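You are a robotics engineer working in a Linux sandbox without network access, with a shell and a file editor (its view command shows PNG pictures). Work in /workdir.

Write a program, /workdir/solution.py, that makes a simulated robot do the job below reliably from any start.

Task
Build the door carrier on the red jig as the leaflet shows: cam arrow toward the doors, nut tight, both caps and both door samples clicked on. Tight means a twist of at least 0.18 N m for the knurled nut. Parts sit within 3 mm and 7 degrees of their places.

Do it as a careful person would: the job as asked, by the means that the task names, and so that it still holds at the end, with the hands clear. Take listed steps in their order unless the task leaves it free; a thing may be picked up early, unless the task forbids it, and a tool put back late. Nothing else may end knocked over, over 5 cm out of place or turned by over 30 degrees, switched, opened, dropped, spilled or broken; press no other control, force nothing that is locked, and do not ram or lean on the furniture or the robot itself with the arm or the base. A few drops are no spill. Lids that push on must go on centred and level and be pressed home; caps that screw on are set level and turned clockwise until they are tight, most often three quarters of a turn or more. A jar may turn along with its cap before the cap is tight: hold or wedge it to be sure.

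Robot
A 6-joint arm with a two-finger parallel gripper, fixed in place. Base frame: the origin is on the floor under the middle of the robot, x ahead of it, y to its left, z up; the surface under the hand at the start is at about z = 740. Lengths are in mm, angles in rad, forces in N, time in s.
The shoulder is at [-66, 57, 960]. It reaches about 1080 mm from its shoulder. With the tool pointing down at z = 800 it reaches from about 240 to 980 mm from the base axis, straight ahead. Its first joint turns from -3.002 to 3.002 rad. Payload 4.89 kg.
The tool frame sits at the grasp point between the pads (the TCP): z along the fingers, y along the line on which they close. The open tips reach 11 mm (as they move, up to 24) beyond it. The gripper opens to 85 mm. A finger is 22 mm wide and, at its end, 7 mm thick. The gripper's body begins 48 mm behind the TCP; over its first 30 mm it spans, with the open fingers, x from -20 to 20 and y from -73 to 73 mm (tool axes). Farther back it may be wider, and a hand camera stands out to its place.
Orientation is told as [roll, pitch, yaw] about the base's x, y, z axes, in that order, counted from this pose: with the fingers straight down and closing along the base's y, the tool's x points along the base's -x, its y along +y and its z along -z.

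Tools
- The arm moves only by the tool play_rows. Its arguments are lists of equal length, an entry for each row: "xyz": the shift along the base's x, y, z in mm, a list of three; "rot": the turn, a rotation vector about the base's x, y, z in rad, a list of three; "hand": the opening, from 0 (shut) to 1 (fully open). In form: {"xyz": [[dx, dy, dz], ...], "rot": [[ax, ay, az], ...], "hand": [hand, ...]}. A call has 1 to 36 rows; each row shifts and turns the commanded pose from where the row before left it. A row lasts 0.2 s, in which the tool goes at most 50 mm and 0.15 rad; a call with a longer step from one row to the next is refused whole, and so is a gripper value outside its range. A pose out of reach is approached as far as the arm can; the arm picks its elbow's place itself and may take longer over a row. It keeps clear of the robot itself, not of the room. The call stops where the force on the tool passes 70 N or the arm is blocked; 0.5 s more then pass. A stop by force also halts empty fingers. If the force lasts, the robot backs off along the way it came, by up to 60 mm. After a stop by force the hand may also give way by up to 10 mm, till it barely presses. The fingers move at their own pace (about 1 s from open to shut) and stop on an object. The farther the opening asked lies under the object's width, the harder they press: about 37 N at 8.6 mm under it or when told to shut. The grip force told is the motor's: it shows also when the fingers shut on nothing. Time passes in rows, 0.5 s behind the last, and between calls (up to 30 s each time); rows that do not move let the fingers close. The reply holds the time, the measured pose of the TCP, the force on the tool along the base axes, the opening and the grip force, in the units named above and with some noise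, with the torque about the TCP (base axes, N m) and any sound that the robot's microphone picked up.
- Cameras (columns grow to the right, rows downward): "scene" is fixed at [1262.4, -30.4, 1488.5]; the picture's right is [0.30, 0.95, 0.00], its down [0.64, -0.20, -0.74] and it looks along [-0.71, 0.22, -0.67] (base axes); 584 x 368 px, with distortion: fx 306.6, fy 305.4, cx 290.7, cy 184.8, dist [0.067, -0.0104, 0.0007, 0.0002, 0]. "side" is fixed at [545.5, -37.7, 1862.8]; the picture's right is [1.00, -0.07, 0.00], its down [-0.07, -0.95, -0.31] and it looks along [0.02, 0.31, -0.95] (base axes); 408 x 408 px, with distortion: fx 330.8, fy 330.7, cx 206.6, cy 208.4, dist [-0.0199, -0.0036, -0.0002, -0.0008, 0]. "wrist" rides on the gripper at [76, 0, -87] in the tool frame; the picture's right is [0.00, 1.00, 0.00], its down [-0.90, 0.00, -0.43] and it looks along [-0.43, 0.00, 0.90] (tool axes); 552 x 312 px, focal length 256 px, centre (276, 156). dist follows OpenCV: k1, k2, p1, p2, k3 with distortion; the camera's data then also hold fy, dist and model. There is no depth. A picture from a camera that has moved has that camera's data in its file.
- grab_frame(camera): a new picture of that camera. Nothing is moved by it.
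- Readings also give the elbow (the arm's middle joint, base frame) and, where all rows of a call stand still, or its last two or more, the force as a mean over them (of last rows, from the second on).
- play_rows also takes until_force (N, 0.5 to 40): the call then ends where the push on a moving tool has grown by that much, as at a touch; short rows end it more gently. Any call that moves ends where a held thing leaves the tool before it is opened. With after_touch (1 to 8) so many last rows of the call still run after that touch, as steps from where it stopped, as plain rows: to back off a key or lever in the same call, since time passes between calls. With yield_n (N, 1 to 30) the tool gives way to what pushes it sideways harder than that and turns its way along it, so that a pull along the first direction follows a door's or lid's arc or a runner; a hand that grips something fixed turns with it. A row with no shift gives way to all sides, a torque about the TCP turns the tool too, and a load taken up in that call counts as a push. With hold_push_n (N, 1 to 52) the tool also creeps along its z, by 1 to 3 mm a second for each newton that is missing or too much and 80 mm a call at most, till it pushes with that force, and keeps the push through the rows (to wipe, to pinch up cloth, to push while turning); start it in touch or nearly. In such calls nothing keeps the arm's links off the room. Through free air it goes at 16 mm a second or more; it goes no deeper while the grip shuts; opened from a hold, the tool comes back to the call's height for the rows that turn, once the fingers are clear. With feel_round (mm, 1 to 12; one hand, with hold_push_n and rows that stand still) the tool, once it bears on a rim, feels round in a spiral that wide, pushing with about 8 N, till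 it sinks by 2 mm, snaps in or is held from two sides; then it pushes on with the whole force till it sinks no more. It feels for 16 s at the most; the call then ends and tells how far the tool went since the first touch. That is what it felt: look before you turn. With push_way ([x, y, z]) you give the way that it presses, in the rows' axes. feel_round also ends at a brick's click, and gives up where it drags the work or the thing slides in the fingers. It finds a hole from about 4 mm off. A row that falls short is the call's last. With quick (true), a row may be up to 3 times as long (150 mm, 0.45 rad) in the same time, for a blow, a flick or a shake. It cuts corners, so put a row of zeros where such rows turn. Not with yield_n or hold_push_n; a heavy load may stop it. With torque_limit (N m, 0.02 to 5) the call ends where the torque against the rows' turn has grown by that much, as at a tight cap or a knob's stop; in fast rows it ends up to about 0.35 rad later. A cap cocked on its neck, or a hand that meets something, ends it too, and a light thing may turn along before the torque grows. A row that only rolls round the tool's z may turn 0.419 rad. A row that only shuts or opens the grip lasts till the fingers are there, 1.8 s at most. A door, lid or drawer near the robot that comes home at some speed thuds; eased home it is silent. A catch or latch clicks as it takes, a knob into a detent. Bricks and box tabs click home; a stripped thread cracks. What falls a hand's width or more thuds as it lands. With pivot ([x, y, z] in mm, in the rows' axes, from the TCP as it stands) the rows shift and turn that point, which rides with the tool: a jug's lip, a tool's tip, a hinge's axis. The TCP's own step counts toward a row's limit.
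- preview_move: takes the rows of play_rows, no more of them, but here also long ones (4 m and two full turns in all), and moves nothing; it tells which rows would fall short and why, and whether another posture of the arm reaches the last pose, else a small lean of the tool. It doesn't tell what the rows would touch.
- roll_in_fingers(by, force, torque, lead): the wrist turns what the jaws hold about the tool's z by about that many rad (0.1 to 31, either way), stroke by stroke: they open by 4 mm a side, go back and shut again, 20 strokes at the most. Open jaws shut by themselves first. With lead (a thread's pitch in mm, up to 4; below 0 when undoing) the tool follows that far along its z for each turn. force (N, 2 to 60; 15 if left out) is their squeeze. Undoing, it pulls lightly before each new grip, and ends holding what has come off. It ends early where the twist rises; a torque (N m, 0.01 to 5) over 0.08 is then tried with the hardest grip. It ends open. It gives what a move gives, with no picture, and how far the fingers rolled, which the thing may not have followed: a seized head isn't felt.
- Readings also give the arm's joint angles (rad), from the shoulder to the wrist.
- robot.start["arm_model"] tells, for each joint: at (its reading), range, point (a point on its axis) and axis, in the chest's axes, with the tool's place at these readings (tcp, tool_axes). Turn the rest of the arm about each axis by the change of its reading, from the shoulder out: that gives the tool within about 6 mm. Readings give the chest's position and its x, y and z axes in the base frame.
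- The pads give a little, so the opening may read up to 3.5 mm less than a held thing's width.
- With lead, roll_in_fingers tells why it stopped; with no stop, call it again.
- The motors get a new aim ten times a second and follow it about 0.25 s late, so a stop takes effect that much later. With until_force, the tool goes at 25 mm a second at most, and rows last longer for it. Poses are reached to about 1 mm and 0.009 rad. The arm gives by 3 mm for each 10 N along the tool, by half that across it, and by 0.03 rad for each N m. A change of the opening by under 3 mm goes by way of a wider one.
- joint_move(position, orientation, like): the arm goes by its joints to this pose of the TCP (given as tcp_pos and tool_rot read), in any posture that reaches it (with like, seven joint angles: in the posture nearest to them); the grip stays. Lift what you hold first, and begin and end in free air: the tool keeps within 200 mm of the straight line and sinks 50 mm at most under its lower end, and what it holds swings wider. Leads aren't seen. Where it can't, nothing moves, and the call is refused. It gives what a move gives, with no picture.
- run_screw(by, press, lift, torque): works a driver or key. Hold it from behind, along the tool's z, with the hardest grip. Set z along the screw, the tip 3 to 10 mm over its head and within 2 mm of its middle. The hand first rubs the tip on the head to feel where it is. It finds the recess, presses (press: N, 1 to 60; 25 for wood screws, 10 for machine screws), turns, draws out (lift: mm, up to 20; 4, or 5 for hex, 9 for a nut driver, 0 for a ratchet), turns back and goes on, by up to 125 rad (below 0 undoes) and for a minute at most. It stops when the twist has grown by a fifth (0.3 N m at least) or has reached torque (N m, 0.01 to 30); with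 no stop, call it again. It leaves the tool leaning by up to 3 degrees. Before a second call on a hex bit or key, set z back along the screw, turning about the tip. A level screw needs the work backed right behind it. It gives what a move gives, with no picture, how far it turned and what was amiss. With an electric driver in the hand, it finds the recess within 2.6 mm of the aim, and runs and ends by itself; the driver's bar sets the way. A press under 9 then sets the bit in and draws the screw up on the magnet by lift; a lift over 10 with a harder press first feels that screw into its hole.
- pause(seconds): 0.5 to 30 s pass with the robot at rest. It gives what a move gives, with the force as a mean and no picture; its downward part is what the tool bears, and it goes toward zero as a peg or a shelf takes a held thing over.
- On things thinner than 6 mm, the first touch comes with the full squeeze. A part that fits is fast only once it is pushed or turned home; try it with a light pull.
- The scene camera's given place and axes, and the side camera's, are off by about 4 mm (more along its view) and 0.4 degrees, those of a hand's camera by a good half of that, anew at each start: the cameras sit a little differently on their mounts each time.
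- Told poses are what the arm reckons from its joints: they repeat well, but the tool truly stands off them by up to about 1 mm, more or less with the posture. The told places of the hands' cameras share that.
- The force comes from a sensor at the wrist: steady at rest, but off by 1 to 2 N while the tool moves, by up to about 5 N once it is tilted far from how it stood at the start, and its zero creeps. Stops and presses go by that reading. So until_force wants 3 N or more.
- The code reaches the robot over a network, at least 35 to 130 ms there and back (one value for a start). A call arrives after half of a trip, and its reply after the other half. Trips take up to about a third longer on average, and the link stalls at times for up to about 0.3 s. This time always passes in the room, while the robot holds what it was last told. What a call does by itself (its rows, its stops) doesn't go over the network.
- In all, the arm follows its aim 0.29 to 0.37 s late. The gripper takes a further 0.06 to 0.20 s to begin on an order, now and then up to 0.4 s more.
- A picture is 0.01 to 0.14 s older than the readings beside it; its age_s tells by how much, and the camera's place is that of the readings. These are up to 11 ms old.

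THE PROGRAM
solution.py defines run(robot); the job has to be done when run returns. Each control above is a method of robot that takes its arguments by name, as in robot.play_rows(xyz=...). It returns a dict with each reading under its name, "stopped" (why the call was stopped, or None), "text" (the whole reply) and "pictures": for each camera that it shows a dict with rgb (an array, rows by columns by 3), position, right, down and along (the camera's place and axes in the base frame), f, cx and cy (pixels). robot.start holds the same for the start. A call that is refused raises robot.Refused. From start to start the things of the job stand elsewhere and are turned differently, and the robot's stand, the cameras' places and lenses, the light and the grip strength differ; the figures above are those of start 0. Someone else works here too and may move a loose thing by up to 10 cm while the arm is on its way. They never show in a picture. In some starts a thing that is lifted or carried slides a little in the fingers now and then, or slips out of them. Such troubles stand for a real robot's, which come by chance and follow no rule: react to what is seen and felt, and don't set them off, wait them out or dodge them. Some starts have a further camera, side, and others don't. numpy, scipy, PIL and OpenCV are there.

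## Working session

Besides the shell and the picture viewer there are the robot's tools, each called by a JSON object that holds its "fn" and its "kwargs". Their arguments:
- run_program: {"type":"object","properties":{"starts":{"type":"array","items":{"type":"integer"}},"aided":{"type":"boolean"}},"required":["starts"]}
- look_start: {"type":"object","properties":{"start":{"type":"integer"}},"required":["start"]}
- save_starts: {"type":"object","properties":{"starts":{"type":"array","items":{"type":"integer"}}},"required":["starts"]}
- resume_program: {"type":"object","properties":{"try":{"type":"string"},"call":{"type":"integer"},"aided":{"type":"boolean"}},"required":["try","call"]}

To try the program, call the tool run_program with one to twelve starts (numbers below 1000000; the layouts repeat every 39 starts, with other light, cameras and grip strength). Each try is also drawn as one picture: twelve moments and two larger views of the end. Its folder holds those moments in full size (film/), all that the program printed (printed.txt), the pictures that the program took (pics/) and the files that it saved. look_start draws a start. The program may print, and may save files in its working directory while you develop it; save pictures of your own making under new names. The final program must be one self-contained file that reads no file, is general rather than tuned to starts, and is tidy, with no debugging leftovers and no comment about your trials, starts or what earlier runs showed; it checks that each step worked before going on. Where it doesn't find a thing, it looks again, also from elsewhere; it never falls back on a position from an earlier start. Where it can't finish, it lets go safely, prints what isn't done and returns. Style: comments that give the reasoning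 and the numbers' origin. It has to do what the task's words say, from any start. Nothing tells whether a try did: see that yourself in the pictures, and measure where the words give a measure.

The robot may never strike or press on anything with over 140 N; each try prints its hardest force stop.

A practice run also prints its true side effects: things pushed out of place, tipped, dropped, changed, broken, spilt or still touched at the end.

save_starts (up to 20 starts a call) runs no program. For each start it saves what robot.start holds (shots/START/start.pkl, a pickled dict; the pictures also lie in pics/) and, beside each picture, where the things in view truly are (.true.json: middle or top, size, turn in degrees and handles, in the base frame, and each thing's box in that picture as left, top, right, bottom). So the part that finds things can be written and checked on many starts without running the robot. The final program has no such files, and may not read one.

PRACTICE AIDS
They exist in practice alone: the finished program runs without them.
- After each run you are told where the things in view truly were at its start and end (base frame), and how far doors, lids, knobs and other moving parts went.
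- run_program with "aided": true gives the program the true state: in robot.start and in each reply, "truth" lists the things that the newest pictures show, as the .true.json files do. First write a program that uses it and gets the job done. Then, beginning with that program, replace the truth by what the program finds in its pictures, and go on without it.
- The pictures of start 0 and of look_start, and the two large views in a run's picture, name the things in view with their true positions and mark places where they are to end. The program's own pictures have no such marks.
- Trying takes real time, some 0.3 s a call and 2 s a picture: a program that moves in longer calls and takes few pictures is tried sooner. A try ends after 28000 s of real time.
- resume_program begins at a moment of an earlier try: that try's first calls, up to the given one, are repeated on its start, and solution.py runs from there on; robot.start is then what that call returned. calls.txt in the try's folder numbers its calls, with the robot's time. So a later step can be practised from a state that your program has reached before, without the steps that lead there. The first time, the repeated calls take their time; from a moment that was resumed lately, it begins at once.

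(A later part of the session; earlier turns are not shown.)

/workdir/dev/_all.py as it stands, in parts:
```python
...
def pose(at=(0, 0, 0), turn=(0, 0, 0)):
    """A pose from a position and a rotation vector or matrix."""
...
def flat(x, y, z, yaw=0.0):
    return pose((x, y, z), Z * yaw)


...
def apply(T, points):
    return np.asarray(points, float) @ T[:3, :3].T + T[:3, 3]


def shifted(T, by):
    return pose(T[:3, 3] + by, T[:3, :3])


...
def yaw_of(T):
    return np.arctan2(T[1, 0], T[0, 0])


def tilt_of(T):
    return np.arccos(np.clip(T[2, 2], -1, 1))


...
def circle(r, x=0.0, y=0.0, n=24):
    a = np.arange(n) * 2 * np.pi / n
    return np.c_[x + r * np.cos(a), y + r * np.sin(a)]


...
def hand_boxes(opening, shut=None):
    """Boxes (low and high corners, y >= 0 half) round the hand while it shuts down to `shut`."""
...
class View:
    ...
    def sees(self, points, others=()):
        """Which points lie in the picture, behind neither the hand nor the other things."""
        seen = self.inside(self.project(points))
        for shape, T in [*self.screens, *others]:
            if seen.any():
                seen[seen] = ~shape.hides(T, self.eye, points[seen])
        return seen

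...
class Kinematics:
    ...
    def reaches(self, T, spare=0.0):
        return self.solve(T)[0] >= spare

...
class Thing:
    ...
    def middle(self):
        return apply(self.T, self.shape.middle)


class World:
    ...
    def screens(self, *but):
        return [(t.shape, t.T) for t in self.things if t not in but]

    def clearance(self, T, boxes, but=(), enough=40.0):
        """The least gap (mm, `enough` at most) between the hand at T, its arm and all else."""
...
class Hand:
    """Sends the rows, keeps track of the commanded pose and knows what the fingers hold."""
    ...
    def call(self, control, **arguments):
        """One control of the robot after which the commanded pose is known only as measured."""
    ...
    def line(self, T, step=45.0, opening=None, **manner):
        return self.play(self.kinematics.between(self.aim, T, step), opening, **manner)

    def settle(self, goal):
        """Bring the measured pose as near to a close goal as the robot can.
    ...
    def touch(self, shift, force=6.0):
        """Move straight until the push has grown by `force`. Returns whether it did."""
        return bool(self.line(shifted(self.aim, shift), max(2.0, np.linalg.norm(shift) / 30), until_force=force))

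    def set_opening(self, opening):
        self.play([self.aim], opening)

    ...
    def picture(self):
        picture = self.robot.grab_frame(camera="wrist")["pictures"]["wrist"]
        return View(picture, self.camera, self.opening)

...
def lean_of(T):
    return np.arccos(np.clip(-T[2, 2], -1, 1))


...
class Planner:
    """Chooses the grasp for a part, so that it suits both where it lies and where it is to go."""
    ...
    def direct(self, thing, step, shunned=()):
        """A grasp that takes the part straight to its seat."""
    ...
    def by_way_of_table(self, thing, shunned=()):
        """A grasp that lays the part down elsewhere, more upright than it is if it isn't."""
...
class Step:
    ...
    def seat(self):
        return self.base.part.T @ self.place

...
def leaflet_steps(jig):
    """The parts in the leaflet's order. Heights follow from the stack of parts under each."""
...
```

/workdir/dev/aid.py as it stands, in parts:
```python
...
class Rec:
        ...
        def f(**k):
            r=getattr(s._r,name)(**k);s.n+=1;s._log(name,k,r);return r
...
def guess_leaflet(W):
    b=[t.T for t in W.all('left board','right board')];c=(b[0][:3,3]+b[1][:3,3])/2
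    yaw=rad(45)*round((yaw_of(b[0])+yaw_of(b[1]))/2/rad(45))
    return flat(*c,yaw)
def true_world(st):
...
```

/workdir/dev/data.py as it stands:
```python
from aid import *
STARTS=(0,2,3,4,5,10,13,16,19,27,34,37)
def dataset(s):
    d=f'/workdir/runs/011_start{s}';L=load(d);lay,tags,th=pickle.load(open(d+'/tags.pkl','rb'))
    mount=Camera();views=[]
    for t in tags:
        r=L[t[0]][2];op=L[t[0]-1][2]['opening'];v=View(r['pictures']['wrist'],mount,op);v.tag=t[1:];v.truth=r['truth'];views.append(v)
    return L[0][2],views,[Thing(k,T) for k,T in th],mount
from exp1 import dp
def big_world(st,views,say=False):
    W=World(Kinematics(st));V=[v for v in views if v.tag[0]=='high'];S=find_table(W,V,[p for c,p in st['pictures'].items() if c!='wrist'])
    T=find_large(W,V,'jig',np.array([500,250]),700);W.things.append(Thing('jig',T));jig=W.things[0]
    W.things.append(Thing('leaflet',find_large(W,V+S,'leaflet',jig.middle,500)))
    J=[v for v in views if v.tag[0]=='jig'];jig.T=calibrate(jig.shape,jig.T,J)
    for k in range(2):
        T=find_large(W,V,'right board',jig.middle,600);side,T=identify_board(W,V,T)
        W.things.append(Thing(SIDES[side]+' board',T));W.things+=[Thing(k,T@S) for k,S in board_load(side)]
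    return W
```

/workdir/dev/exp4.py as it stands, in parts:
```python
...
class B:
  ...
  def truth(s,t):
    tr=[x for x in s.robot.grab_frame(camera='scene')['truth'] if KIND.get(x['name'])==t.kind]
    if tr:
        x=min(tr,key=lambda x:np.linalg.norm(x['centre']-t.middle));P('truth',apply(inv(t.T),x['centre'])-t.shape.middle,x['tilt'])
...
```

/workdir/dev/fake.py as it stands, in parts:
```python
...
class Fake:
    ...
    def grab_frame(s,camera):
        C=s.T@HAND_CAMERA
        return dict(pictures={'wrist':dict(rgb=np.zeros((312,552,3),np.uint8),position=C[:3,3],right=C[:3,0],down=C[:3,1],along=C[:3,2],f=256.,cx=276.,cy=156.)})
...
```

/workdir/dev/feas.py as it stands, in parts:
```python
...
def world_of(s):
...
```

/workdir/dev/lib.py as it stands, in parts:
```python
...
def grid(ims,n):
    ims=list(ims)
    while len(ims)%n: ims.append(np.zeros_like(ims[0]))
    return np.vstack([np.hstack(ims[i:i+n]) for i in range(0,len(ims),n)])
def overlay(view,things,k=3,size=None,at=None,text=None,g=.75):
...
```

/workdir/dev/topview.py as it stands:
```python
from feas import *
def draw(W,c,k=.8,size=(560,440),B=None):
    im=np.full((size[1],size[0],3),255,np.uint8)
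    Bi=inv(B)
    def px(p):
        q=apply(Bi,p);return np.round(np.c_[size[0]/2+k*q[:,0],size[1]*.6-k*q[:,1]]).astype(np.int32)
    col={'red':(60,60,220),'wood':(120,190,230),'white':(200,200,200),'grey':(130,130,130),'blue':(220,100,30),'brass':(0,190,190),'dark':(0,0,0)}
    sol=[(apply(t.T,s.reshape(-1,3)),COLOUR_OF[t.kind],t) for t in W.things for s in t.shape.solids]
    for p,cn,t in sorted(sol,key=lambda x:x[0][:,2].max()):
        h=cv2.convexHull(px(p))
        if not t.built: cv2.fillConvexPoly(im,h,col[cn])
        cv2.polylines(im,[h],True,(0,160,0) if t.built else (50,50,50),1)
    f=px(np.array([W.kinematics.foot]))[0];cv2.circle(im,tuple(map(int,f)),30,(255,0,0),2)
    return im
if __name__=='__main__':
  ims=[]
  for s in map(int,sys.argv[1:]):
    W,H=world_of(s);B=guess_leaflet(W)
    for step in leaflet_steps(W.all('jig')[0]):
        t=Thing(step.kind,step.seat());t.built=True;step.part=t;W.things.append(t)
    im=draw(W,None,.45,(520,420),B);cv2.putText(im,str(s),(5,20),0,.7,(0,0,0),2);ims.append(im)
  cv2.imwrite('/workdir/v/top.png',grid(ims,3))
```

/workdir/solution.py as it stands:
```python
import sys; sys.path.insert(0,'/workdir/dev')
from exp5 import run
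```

```bash
cd /workdir/dev; python - <<'E'
from data import *
st,views,things,cam=dataset(34);W=big_world(st,views)
lf=W.all('leaflet')[0];jig=W.all('jig')[0]
print(np.degrees(yaw_of(inv(jig.T)@lf.T)),(inv(jig.T)@lf.T)[:3,3])
foot=apply(lf.T,np.linspace((-200,0,0),(200,0,0),20))
V=sorted(views,key=lambda v:-v.sees(foot).sum()/np.linalg.norm(v.eye-foot[10]))[:4]
cv2.imwrite('/workdir/v/a.png',grid([overlay(v,[(lf.shape,lf.T)],1.4) for v in V],2))
E
```

```text
170.99882788697965 [ -76.86 -225.12   -0.39]
```

View /workdir/v/a.png

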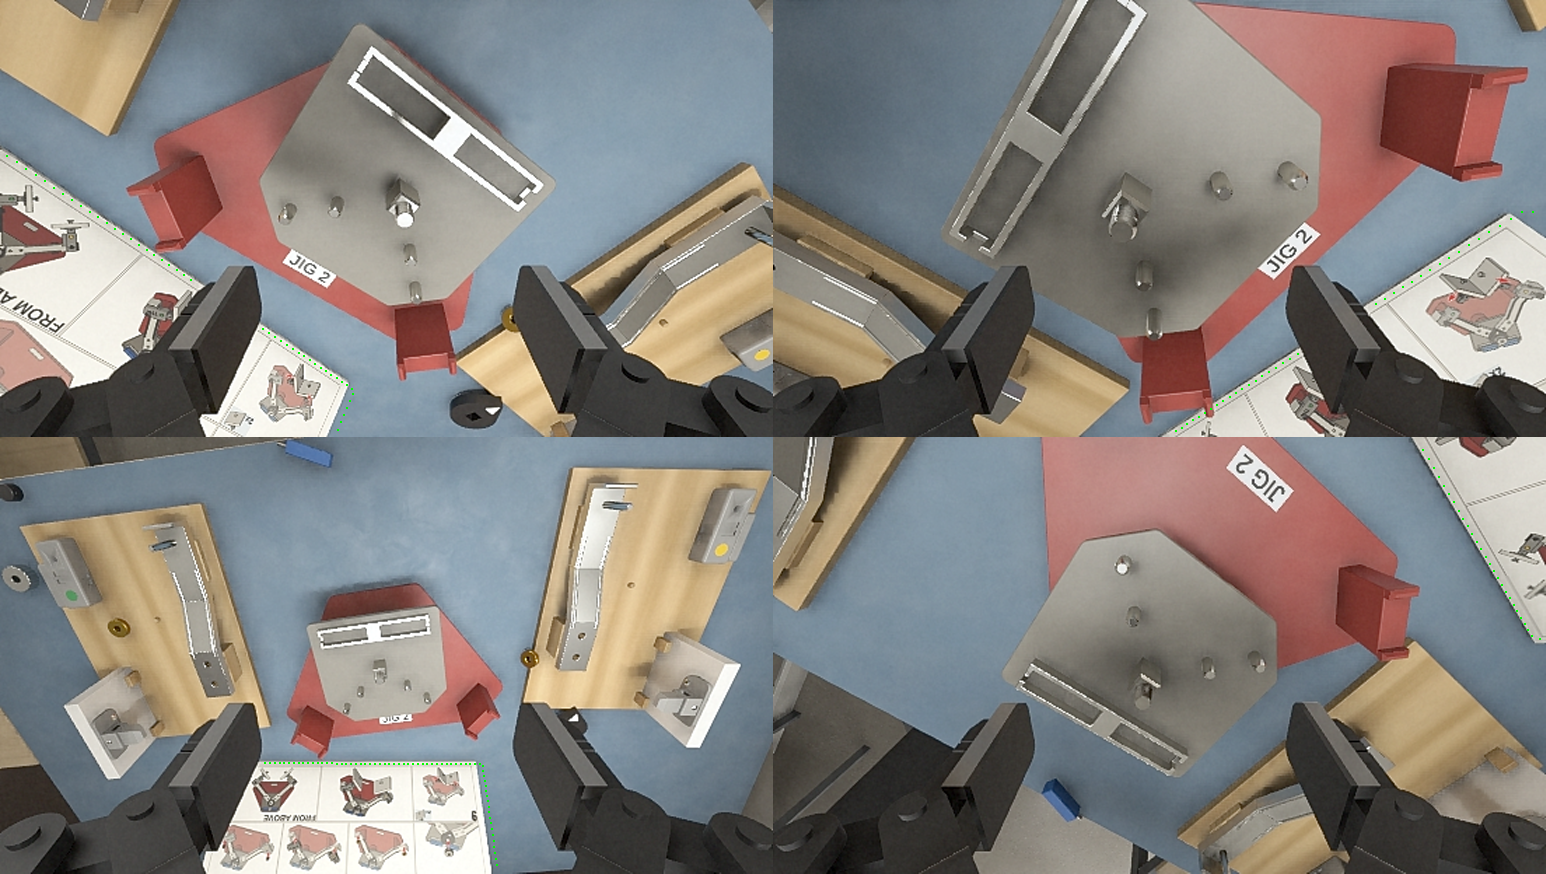

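```bash
cd /workdir/dev; cat > nocases.py <<'E'
from topview import *
ims=[]
for s in map(int,sys.argv[1:]):
    W,H=world_of(s);P=Planner(H);B=guess_leaflet(W);bad=[]
    for t in W.things:
        if t.shape.radius<40: t.T[2,3]=740 if t.T[2,3]<746 else 752 if t.T[2,3]>751 else t.T[2,3]
    early={t:bool(P.by_way_of_table(t)) for t in W.things if t.shape.radius<40}
    im=draw(W,None,.5,(520,380),B)
    for step in leaflet_steps(W.all('jig')[0]):
        c=[t for t in W.all(step.kind) if not t.built]
        if not c: t=Thing(step.kind,step.seat());W.things.append(t)
        else:
            t=min(c,key=lambda t:np.linalg.norm(t.middle-step.seat()[:3,3]))
            if t.shape.radius<40 and not P.direct(t,step):
                q=apply(inv(B),t.middle);cv2.circle(im,(int(260+.5*q[0]),int(228-.5*q[1])),22,(255,0,255),2)
                tt=min(tr.truth(s),key=lambda x:np.linalg.norm(x['centre']-t.middle))
                print(s,step.name,'early',early[t],tt['centre'],'tilt',tt['tilt'],'r',round(np.linalg.norm(t.middle[:2]-W.kinematics.foot[:2])),flush=True)
        t.T=step.seat();t.built=True;step.part=t
    cv2.putText(im,str(s),(5,20),0,.7,(0,0,0),2);ims.append(im)
cv2.imwrite('/workdir/v/no%s.png'%sys.argv[1],grid(ims,3))
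E
python nocases.py 7 15 19 27 33 37 & python nocases.py 18 22 34 8 16 24 36 25 31; wait; python -c "
import cv2,numpy as np
cv2.imwrite('/workdir/v/a.png',np.vstack([cv2.imread('/workdir/v/no7.png'),cv2.imread('/workdir/v/no18.png')]))"
```

```text
18 left damper early False [374.0, 912.0, 749.0] tilt 0 r 965
7 nut early False [1062.0, 135.0, 747.0] tilt 0 r 1011
18 nut early False [1029.0, 337.0, 747.0] tilt 0 r 1026
18 left bush early False [1005.0, 409.0, 744.0] tilt 0 r 1030
15 left damper early False [252.0, 844.0, 749.0] tilt 0 r 866
22 right cap early False [1034.0, 162.0, 747.0] tilt 0 r 987
34 cam early True [645.0, 832.0, 752.0] tilt 11 r 1017
19 left damper early True [329.0, 864.0, 749.0] tilt 0 r 905
34 right bush early False [605.0, 696.0, 752.0] tilt 51 r 884
19 left cap early False [467.0, 898.0, 747.0] tilt 0 r 986
27 right bush early False [931.0, 106.0, 751.0] tilt 35 r 878
8 left cap early False [378.0, 762.0, 747.0] tilt 0 r 826
16 cam early False [1021.0, 396.0, 746.0] tilt 0 r 1039
33 nut early False [967.0, 361.0, 747.0] tilt 0 r 976
37 left damper early False [209.0, 790.0, 749.0] tilt 0 r 804
24 left damper early True [305.0, 773.0, 749.0] tilt 0 r 811
24 left bush early False [502.0, 586.0, 752.0] tilt 45 r 734
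36 right damper early True [713.0, 251.0, 749.0] tilt 0 r 699
25 left damper early True [941.0, 89.0, 749.0] tilt 0 r 885
31 right damper early True [346.0, 635.0, 749.0] tilt 0 r 696
```

View /workdir/v/a.png

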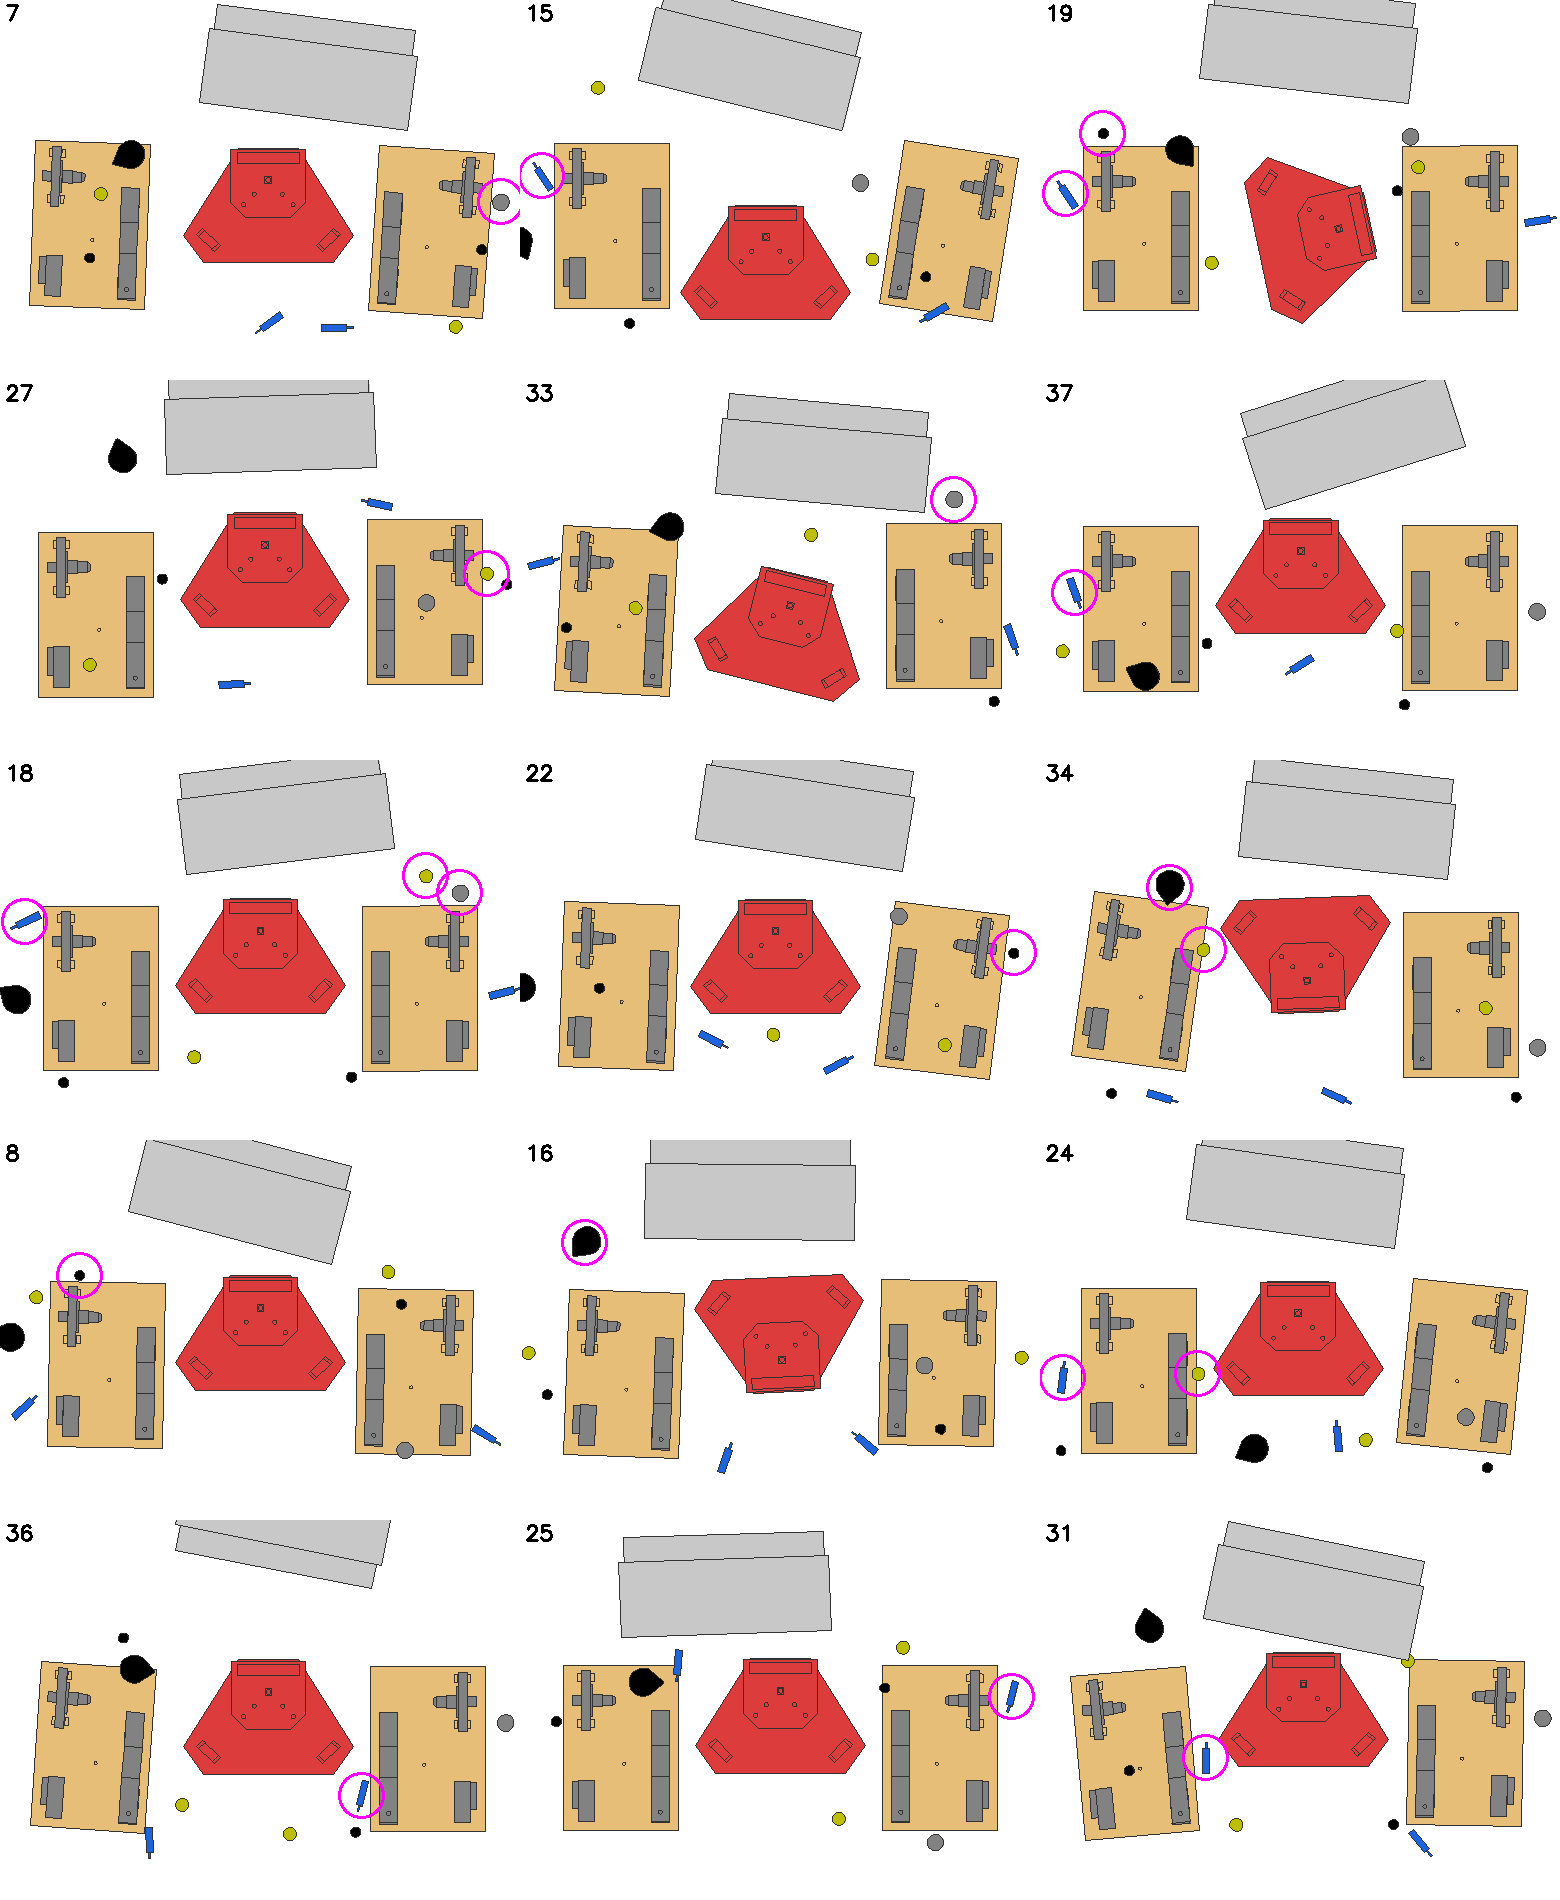

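```bash
cd /workdir/dev; cat exp3.py; grep -h -E "^(in|felt|cap|door|truth|gaps|==)" ../runs/012_start21/printed.txt | cut -c1-150 | head -70
cat > exp6.py <<'E'
from aid import *
def run(robot):
    robot=Rec(robot);_,W=true_world(robot.start);H=Hand(robot,W);P=Planner(H);jig=W.all('jig')[0]
    def tru(name):
        print([(t['centre'],t['yaw'],t['tilt']) for t in robot.grab_frame(camera='scene')['truth'] if t['name']==name])
    for door in W.all('door')[:1]:
        plan=P.by_way_of_table(door);_,T,g,v,put=plan;print(plan[0],g.G[:3,3],g.width,np.degrees(lean_of(v.T)),np.degrees(lean_of(put.T)),put.T[:3,3])
        H.go(v.outside,v.opening);f=fit(door.shape,door.T,[H.picture()],[2,2,.3,0,0,.03],W.screens(door));print(f.score,(f.T-door.T)[:3,3]);door.T=f.T
        A=door.T@g.G;H.settle(shifted(A,-A[:3,2]*30));print(H.touch(A[:3,2]*30,7));H.set_opening(g.width-12);print(H.opening)
        H.held,H.grip,H.width=door,inv(H.T)@door.T,g.width
        H.line(shifted(H.aim,Z*45));H.go(shifted(put.T,Z*20));print(H.touch(-Z*25,5),H.force,door.T[:3,3],np.degrees(tilt_of(door.T)))
        H.held=None;H.set_opening(put.opening);H.line(shifted(H.aim,-H.aim[:3,2]*45));H.call('pause',seconds=2);print(H.heard);H.picture();tru('door sample')
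    best=None
    for lean in (0,15,-15,30,-30):
        for yaw in (90,-90):
            T=jig.T@flat(0,-185,0,rad(yaw))@pose(turn=Y*rad(lean))@pose(turn=DOWN)
            T=shifted(T,Z*(743-apply(T,[(11,0,11),(-11,0,11)])[:,2].min()));g=W.clearance(T,hand_boxes(85));print(lean,yaw,round(g,1),W.kinematics.reaches(T))
            if W.kinematics.reaches(shifted(T,Z*60)) and (best is None or g>best[0]+.5): best=g,T
    tru('carrier jig');T=best[1];H.go(shifted(T,Z*60),85);print(H.touch(-Z*60,7))
    for k in range(3):
        print(H.touch(jig.T[:3,1]*30,35),H.force)
    H.line(shifted(H.aim,-jig.T[:3,1]*12));H.line(shifted(H.aim,Z*150));tru('carrier jig')
E
echo 'import sys; sys.path.insert(0,"/workdir/dev")
from exp6 import run' > ../solution.py
```

```text
from aid import *
def run(robot):
    robot=Rec(robot);s,W=true_world(robot.start);H=Hand(robot,W);K=W.kinematics
    jig=W.all('jig')[0];c=jig.middle-K.foot;az=np.arctan2(c[1],c[0]);r=np.hypot(*c[:2]);tags=[]
    def tag(*a): tags.append((robot.n,)+a);pickle.dump((s,tags,[(t.kind,t.T) for t in W.things]),open('tags.pkl','wb'))
    t0=time.process_time()
    for k in (-1,0,1)[::1 if np.cross(c,H.T[:3,3]-K.foot)[2]<0 else -1]:
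        a=az+k*np.arctan(350/r);q=max(380,(r if k==0 else np.hypot(r,300))-170)
        H.go(pose((*(K.foot[:2]+q*np.array([np.cos(a),np.sin(a)])),1130),flat(0,0,0,a)[:3,:3]@DOWN));H.picture();tag('high')
    c=apply(jig.T,(0,-20,100))
    for h,d in [(-135,230),(-45,170),(45,230),(135,170)]:
        H.look_at(c,d,rad(25),az+rad(h),jig);tag('jig')
    small=W.all('damper','cam','nut','bush','cap')
    for b,h in zip(W.all('left board')+W.all('right board'),(-110,110)):
        H.look_at(b.middle,340,rad(20),az+rad(h),b);tag('board')
        for t in sorted([t for t in small if min(W.all('left board','right board'),key=lambda x:np.linalg.norm(x.middle-t.middle)) is b],key=lambda t:t.T[0,3]):
            try:
                v=H.look_at(t.middle,170,rad(25),None,t);tag('close',W.things.index(t))
                H.look_at(t.middle,150,rad(38),None,t,[v]);tag('close',W.things.index(t))
            except Trouble as e: print(t.kind,t.middle,e)
    print('cpu',time.process_time()-t0)
== arm 16.1
gaps [6 6] grip [-0.8  -0.71  0.78  0.    0.11  0.2 ] 0.86 36.0
in [-0.65 -0.22  4.66] F [-3.39  0.51 -2.91] M [-0.05  0.   -0.  ] None stopped in row 10: the force on the tool changed b
felt [-1.75 -0.82 -0.44] F [-0.48  2.5  -2.01] M [-0.19 -0.1   0.08] None stopped in row 2: it sank and bears again, or is h
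truth [ 0.12 -1.7   0.26] 0
== arm 42.2
gaps [6 6] grip [ 0.09 -0.71  0.87  0.    0.    0.19] 0.83 36.0
in [ 0.11 -0.36 -0.34] F [-1.4  0.2  1.7] M [ 0.05 -0.02 -0.08] None 
truth [ 2.28 -0.12  0.18] 0
== damper 60.9
gaps [6.  1.6] grip [ 0.15  0.55  1.36 -0.11  0.   -0.09] 0.63 13.9
in [-0.15 -0.08 -0.49] F [0.57 0.43 3.7 ] M [-0.15  0.17  0.02] None 
truth [-0.14 -1.64 -0.11] 0
== damper 82.3
gaps [5.68 1.6 ] grip [ 0.9   0.21  0.72 -0.12 -0.23 -1.1 ] 0.61 13.9
in [ 0.19 -0.14 -0.5 ] F [ 0.64 -0.22  2.7 ] M [0.13 0.06 0.08] None 
truth [ 0.08 -0.03 -0.16] 0
== cam 101.0
gaps [2.   2.21] grip [ 1.17  0.71  0.2  -0.11  0.23 -0.05] 0.77 55.1
in [ 0.99 -0.85 11.18] F [-0.28 -0.42  0.2 ] M [-0.04 -0.09  0.01] None stopped in row 13: the force on the tool changed b
felt [ 1.08 -0.92  1.98] F [-0.57 -0.14  0.7 ] M [ 0.01 -0.18  0.03] None stopped in row 2: it sank and bears again, or is h
truth [ 1.34 -0.2   0.51] 0
== nut 122.7
gaps [2.5 2.5] grip [-0.5   0.52  0.02 -0.23 -0.06 -0.02] 0.62 32.6
in [-0.01  0.96  8.47] F [ 1.1 -0.7  0.8] M [0.15 0.07 0.01] None stopped in row 8: the force on the tool changed by
truth [-0.39  0.34  0.05] 0
== bush 319.2
gaps [-14.     1.18] grip [-0.23  0.17  0.24  0.    0.    0.07] 0.75 25.8
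in [-1.38 -0.05  0.86] F [0.5 1.1 1. ] M [-0.06  0.17 -0.01] None stopped in row 26: the force on the tool changed b
truth [-1.74 -0.91  1.41] 0
== bush 346.9
gaps [1.5  1.13] grip [ 0.17  0.44 -0.07 -0.11  0.17 -0.09] 0.67 25.2
in [0.37 0.67 1.11] F [1.05 0.02 1.2 ] M [0.13 0.1  0.  ] None stopped in row 26: the force on the tool changed b
truth [0.27 1.16 1.25] 0
== right holder 368.7
gaps [5.  2.3] grip [-0.9   0.51  0.53  0.   -0.06  0.25] 0.59 45.2
in [ 0.75 -0.04 35.47] F [ 1.1  -0.91  1.3 ] M [ 0.16 -0.03 -0.01] None stopped in row 6: the force on the tool changed by
felt [ 1.3  -0.68 -0.73] F [-1.51 -1.7   2.49] M [ 0.22 -0.16  0.02] None stopped in row 2: it sank and bears again, or is h
truth [2.43 0.23 0.61] 92
== left holder 393.9
gaps [5.   2.19] grip [-0.29 -0.12 -0.29 -0.11  0.23 -0.19] 0.55 44.9
in [ 0.27  0.66 38.13] F [-1.7   0.51  1.  ] M [-0.09 -0.21  0.  ] None stopped in row 4: the force on the tool changed by
felt [ 0.33 -1.5   0.33] F [-1.7   1.01  2.1 ] M [-0.09 -0.15  0.01] None stopped in row 2: it sank and bears again, or is h
truth [ 0.98 -1.83  0.63] 91
== cap 420.7
gaps [3.5  2.97] grip [ 0.3  -0.59 -0.18  0.11 -0.11 -0.12] 0.64 19.7
cap [ 0.8  -0.65  1.93] F [ 0.28 -0.65 -0.3 ] M [-0.09 -0.28  0.  ] snap stopped in row 9: the force on the tool changed by
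truth [-0.01 -1.46  2.21] 0
```

{"fn": "run_program", "kwargs": {"starts": [34,11], "aided": true}}

```text
start 34: the program crashed; ended at 0 s after 0 calls; force stops 0; side effects: none; picture: runs/016_start34/film.png
truly, at the start (base frame, mm): carrier jig middle [743.0, 543.0, 809.0], turned 137.0 degrees; carrier arm middle [489.0, 657.0, 791.0], turned -143.0 degrees; damper middle [339.0, 545.0, 749.0], turned -62.0 degrees; pivot bush middle [605.0, 696.0, 752.0], turned 99.0 degrees; left door holder middle [341.0, 739.0, 765.0], turned 127.0 degrees; carrier arm middle [824.0, 297.0, 791.0], turned -135.0 degrees; damper middle [586.0, 300.0, 749.0], turned -69.0 degrees; pivot bush middle [922.0, 215.0, 756.0], turned 139.0 degrees; right door holder middle [885.0, 140.0, 765.0], turned 135.0 degrees; cam middle [645.0, 832.0, 752.0], turned -53.0 degrees; pivot cap middle [272.0, 623.0, 747.0], turned -153.0 degrees; door sample middle [513.0, 842.0, 802.0], turned -143.0 degrees; pivot cap middle [839.0, 46.0, 747.0], turned -22.0 degrees; door sample middle [1011.0, 296.0, 802.0], turned 45.0 degrees; knurled nut middle [939.0, 85.0, 747.0], turned 170.0 degrees
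truly, at the end (base frame, mm): carrier jig middle [743.0, 543.0, 809.0], turned 137.0 degrees; carrier arm middle [489.0, 657.0, 791.0], turned -143.0 degrees; damper middle [339.0, 545.0, 749.0], turned -62.0 degrees; pivot bush middle [605.0, 696.0, 752.0], turned 99.0 degrees; left door holder middle [341.0, 739.0, 765.0], turned 127.0 degrees; carrier arm middle [824.0, 297.0, 791.0], turned -135.0 degrees; damper middle [586.0, 300.0, 749.0], turned -69.0 degrees; pivot bush middle [922.0, 215.0, 756.0], turned 139.0 degrees; right door holder middle [885.0, 140.0, 765.0], turned 135.0 degrees; cam middle [645.0, 832.0, 752.0], turned -53.0 degrees; pivot cap middle [272.0, 623.0, 747.0], turned -153.0 degrees; door sample middle [513.0, 842.0, 802.0], turned -143.0 degrees; pivot cap middle [839.0, 46.0, 747.0], turned -22.0 degrees; door sample middle [1011.0, 296.0, 802.0], turned 45.0 degrees; knurled nut middle [939.0, 85.0, 747.0], turned 170.0 degrees
Traceback (most recent call last):
  File "/workdir/dev/exp6.py", line 7, in run
    plan=P.by_way_of_table(door);_,T,g,v,put=plan;print(plan[0],g.G[:3,3],g.width,np.degrees(lean_of(v.T)),np.degrees(lean_of(put.T)),put.T[:3,3])
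                                 ^^^^^^^^^^^
TypeError: cannot unpack non-iterable NoneType object

start 11: the program ran to its end; ended at 56 s after 22 calls; force stops 0; side effects: none; picture: runs/016_start11/film.png
truly, at the start (base frame, mm): carrier jig middle [568.0, 572.0, 809.0], turned 131.0 degrees; carrier arm middle [285.0, 656.0, 791.0], turned -133.0 degrees; damper middle [324.0, 568.0, 749.0], turned -42.0 degrees; pivot bush middle [370.0, 921.0, 744.0], turned -123.0 degrees; left door holder middle [126.0, 713.0, 765.0], turned 137.0 degrees; carrier arm middle [649.0, 324.0, 791.0], turned -135.0 degrees; damper middle [763.0, 118.0, 749.0], turned -108.0 degrees; pivot bush middle [406.0, 497.0, 744.0], turned 120.0 degrees; right door holder middle [711.0, 167.0, 765.0], turned 135.0 degrees; cam middle [412.0, 792.0, 758.0], turned 112.0 degrees; pivot cap middle [143.0, 638.0, 759.0], turned -34.0 degrees; door sample middle [278.0, 843.0, 802.0], turned -133.0 degrees; pivot cap middle [776.0, 194.0, 759.0], turned 139.0 degrees; door sample middle [836.0, 324.0, 802.0], turned 45.0 degrees; knurled nut middle [805.0, 492.0, 747.0], turned 31.0 degrees; parts board middle [251.0, 738.0, 762.0], turned -43.0 degrees
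truly, at the end (base frame, mm): carrier jig middle [511.0, 523.0, 809.0], turned 131.0 degrees; carrier arm middle [285.0, 656.0, 791.0], turned -133.0 degrees; damper middle [324.0, 568.0, 749.0], turned -42.0 degrees; pivot bush middle [370.0, 921.0, 744.0], turned -123.0 degrees; left door holder middle [126.0, 713.0, 765.0], turned 137.0 degrees; carrier arm middle [649.0, 324.0, 791.0], turned -135.0 degrees; damper middle [763.0, 118.0, 749.0], turned -108.0 degrees; pivot bush middle [382.0, 477.0, 744.0], turned 116.0 degrees; right door holder middle [711.0, 167.0, 765.0], turned 135.0 degrees; cam middle [412.0, 792.0, 758.0], turned 112.0 degrees; pivot cap middle [143.0, 638.0, 759.0], turned -34.0 degrees; door sample middle [923.0, 469.0, 790.0], turned -148.0 degrees; pivot cap middle [776.0, 194.0, 759.0], turned 139.0 degrees; door sample middle [836.0, 324.0, 802.0], turned 45.0 degrees; knurled nut middle [805.0, 492.0, 747.0], turned 31.0 degrees; leaflet middle [731.0, 807.0, 873.0], turned -34.0 degrees
0.5701202072868825 [ 50.71  -8.9  101.84] 17.8 14.999999999999996 10.99999999999996 [872.9  458.47 849.31]
0.7670128299409245 [-0.29 -1.56  0.4 ]
False
17.9
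True [ 0.5 -0.7  0.6] [915.46 473.48 744.19] 3.439553699510108

[([923.0, 469.0, 790.0], -148.0, 90), ([836.0, 324.0, 802.0], 45.0, 90)]
0 90 1.5 False
0 -90 1.8 True
15 90 3.4 False
15 -90 3.4 False
-15 90 -14.4 False
-15 -90 -14.3 True
30 90 -18.5 False
30 -90 -3.7 False
-30 90 -14.5 False
-30 -90 -18.5 True
[([568.0, 572.0, 809.0], 131.0, 0)]
False
False [11.8  7.7  0.9]
False [12.4  9.2  1.3]
False [12.4  9.2  1.4]
[([511.0, 523.0, 809.0], 131.0, 0)]
```

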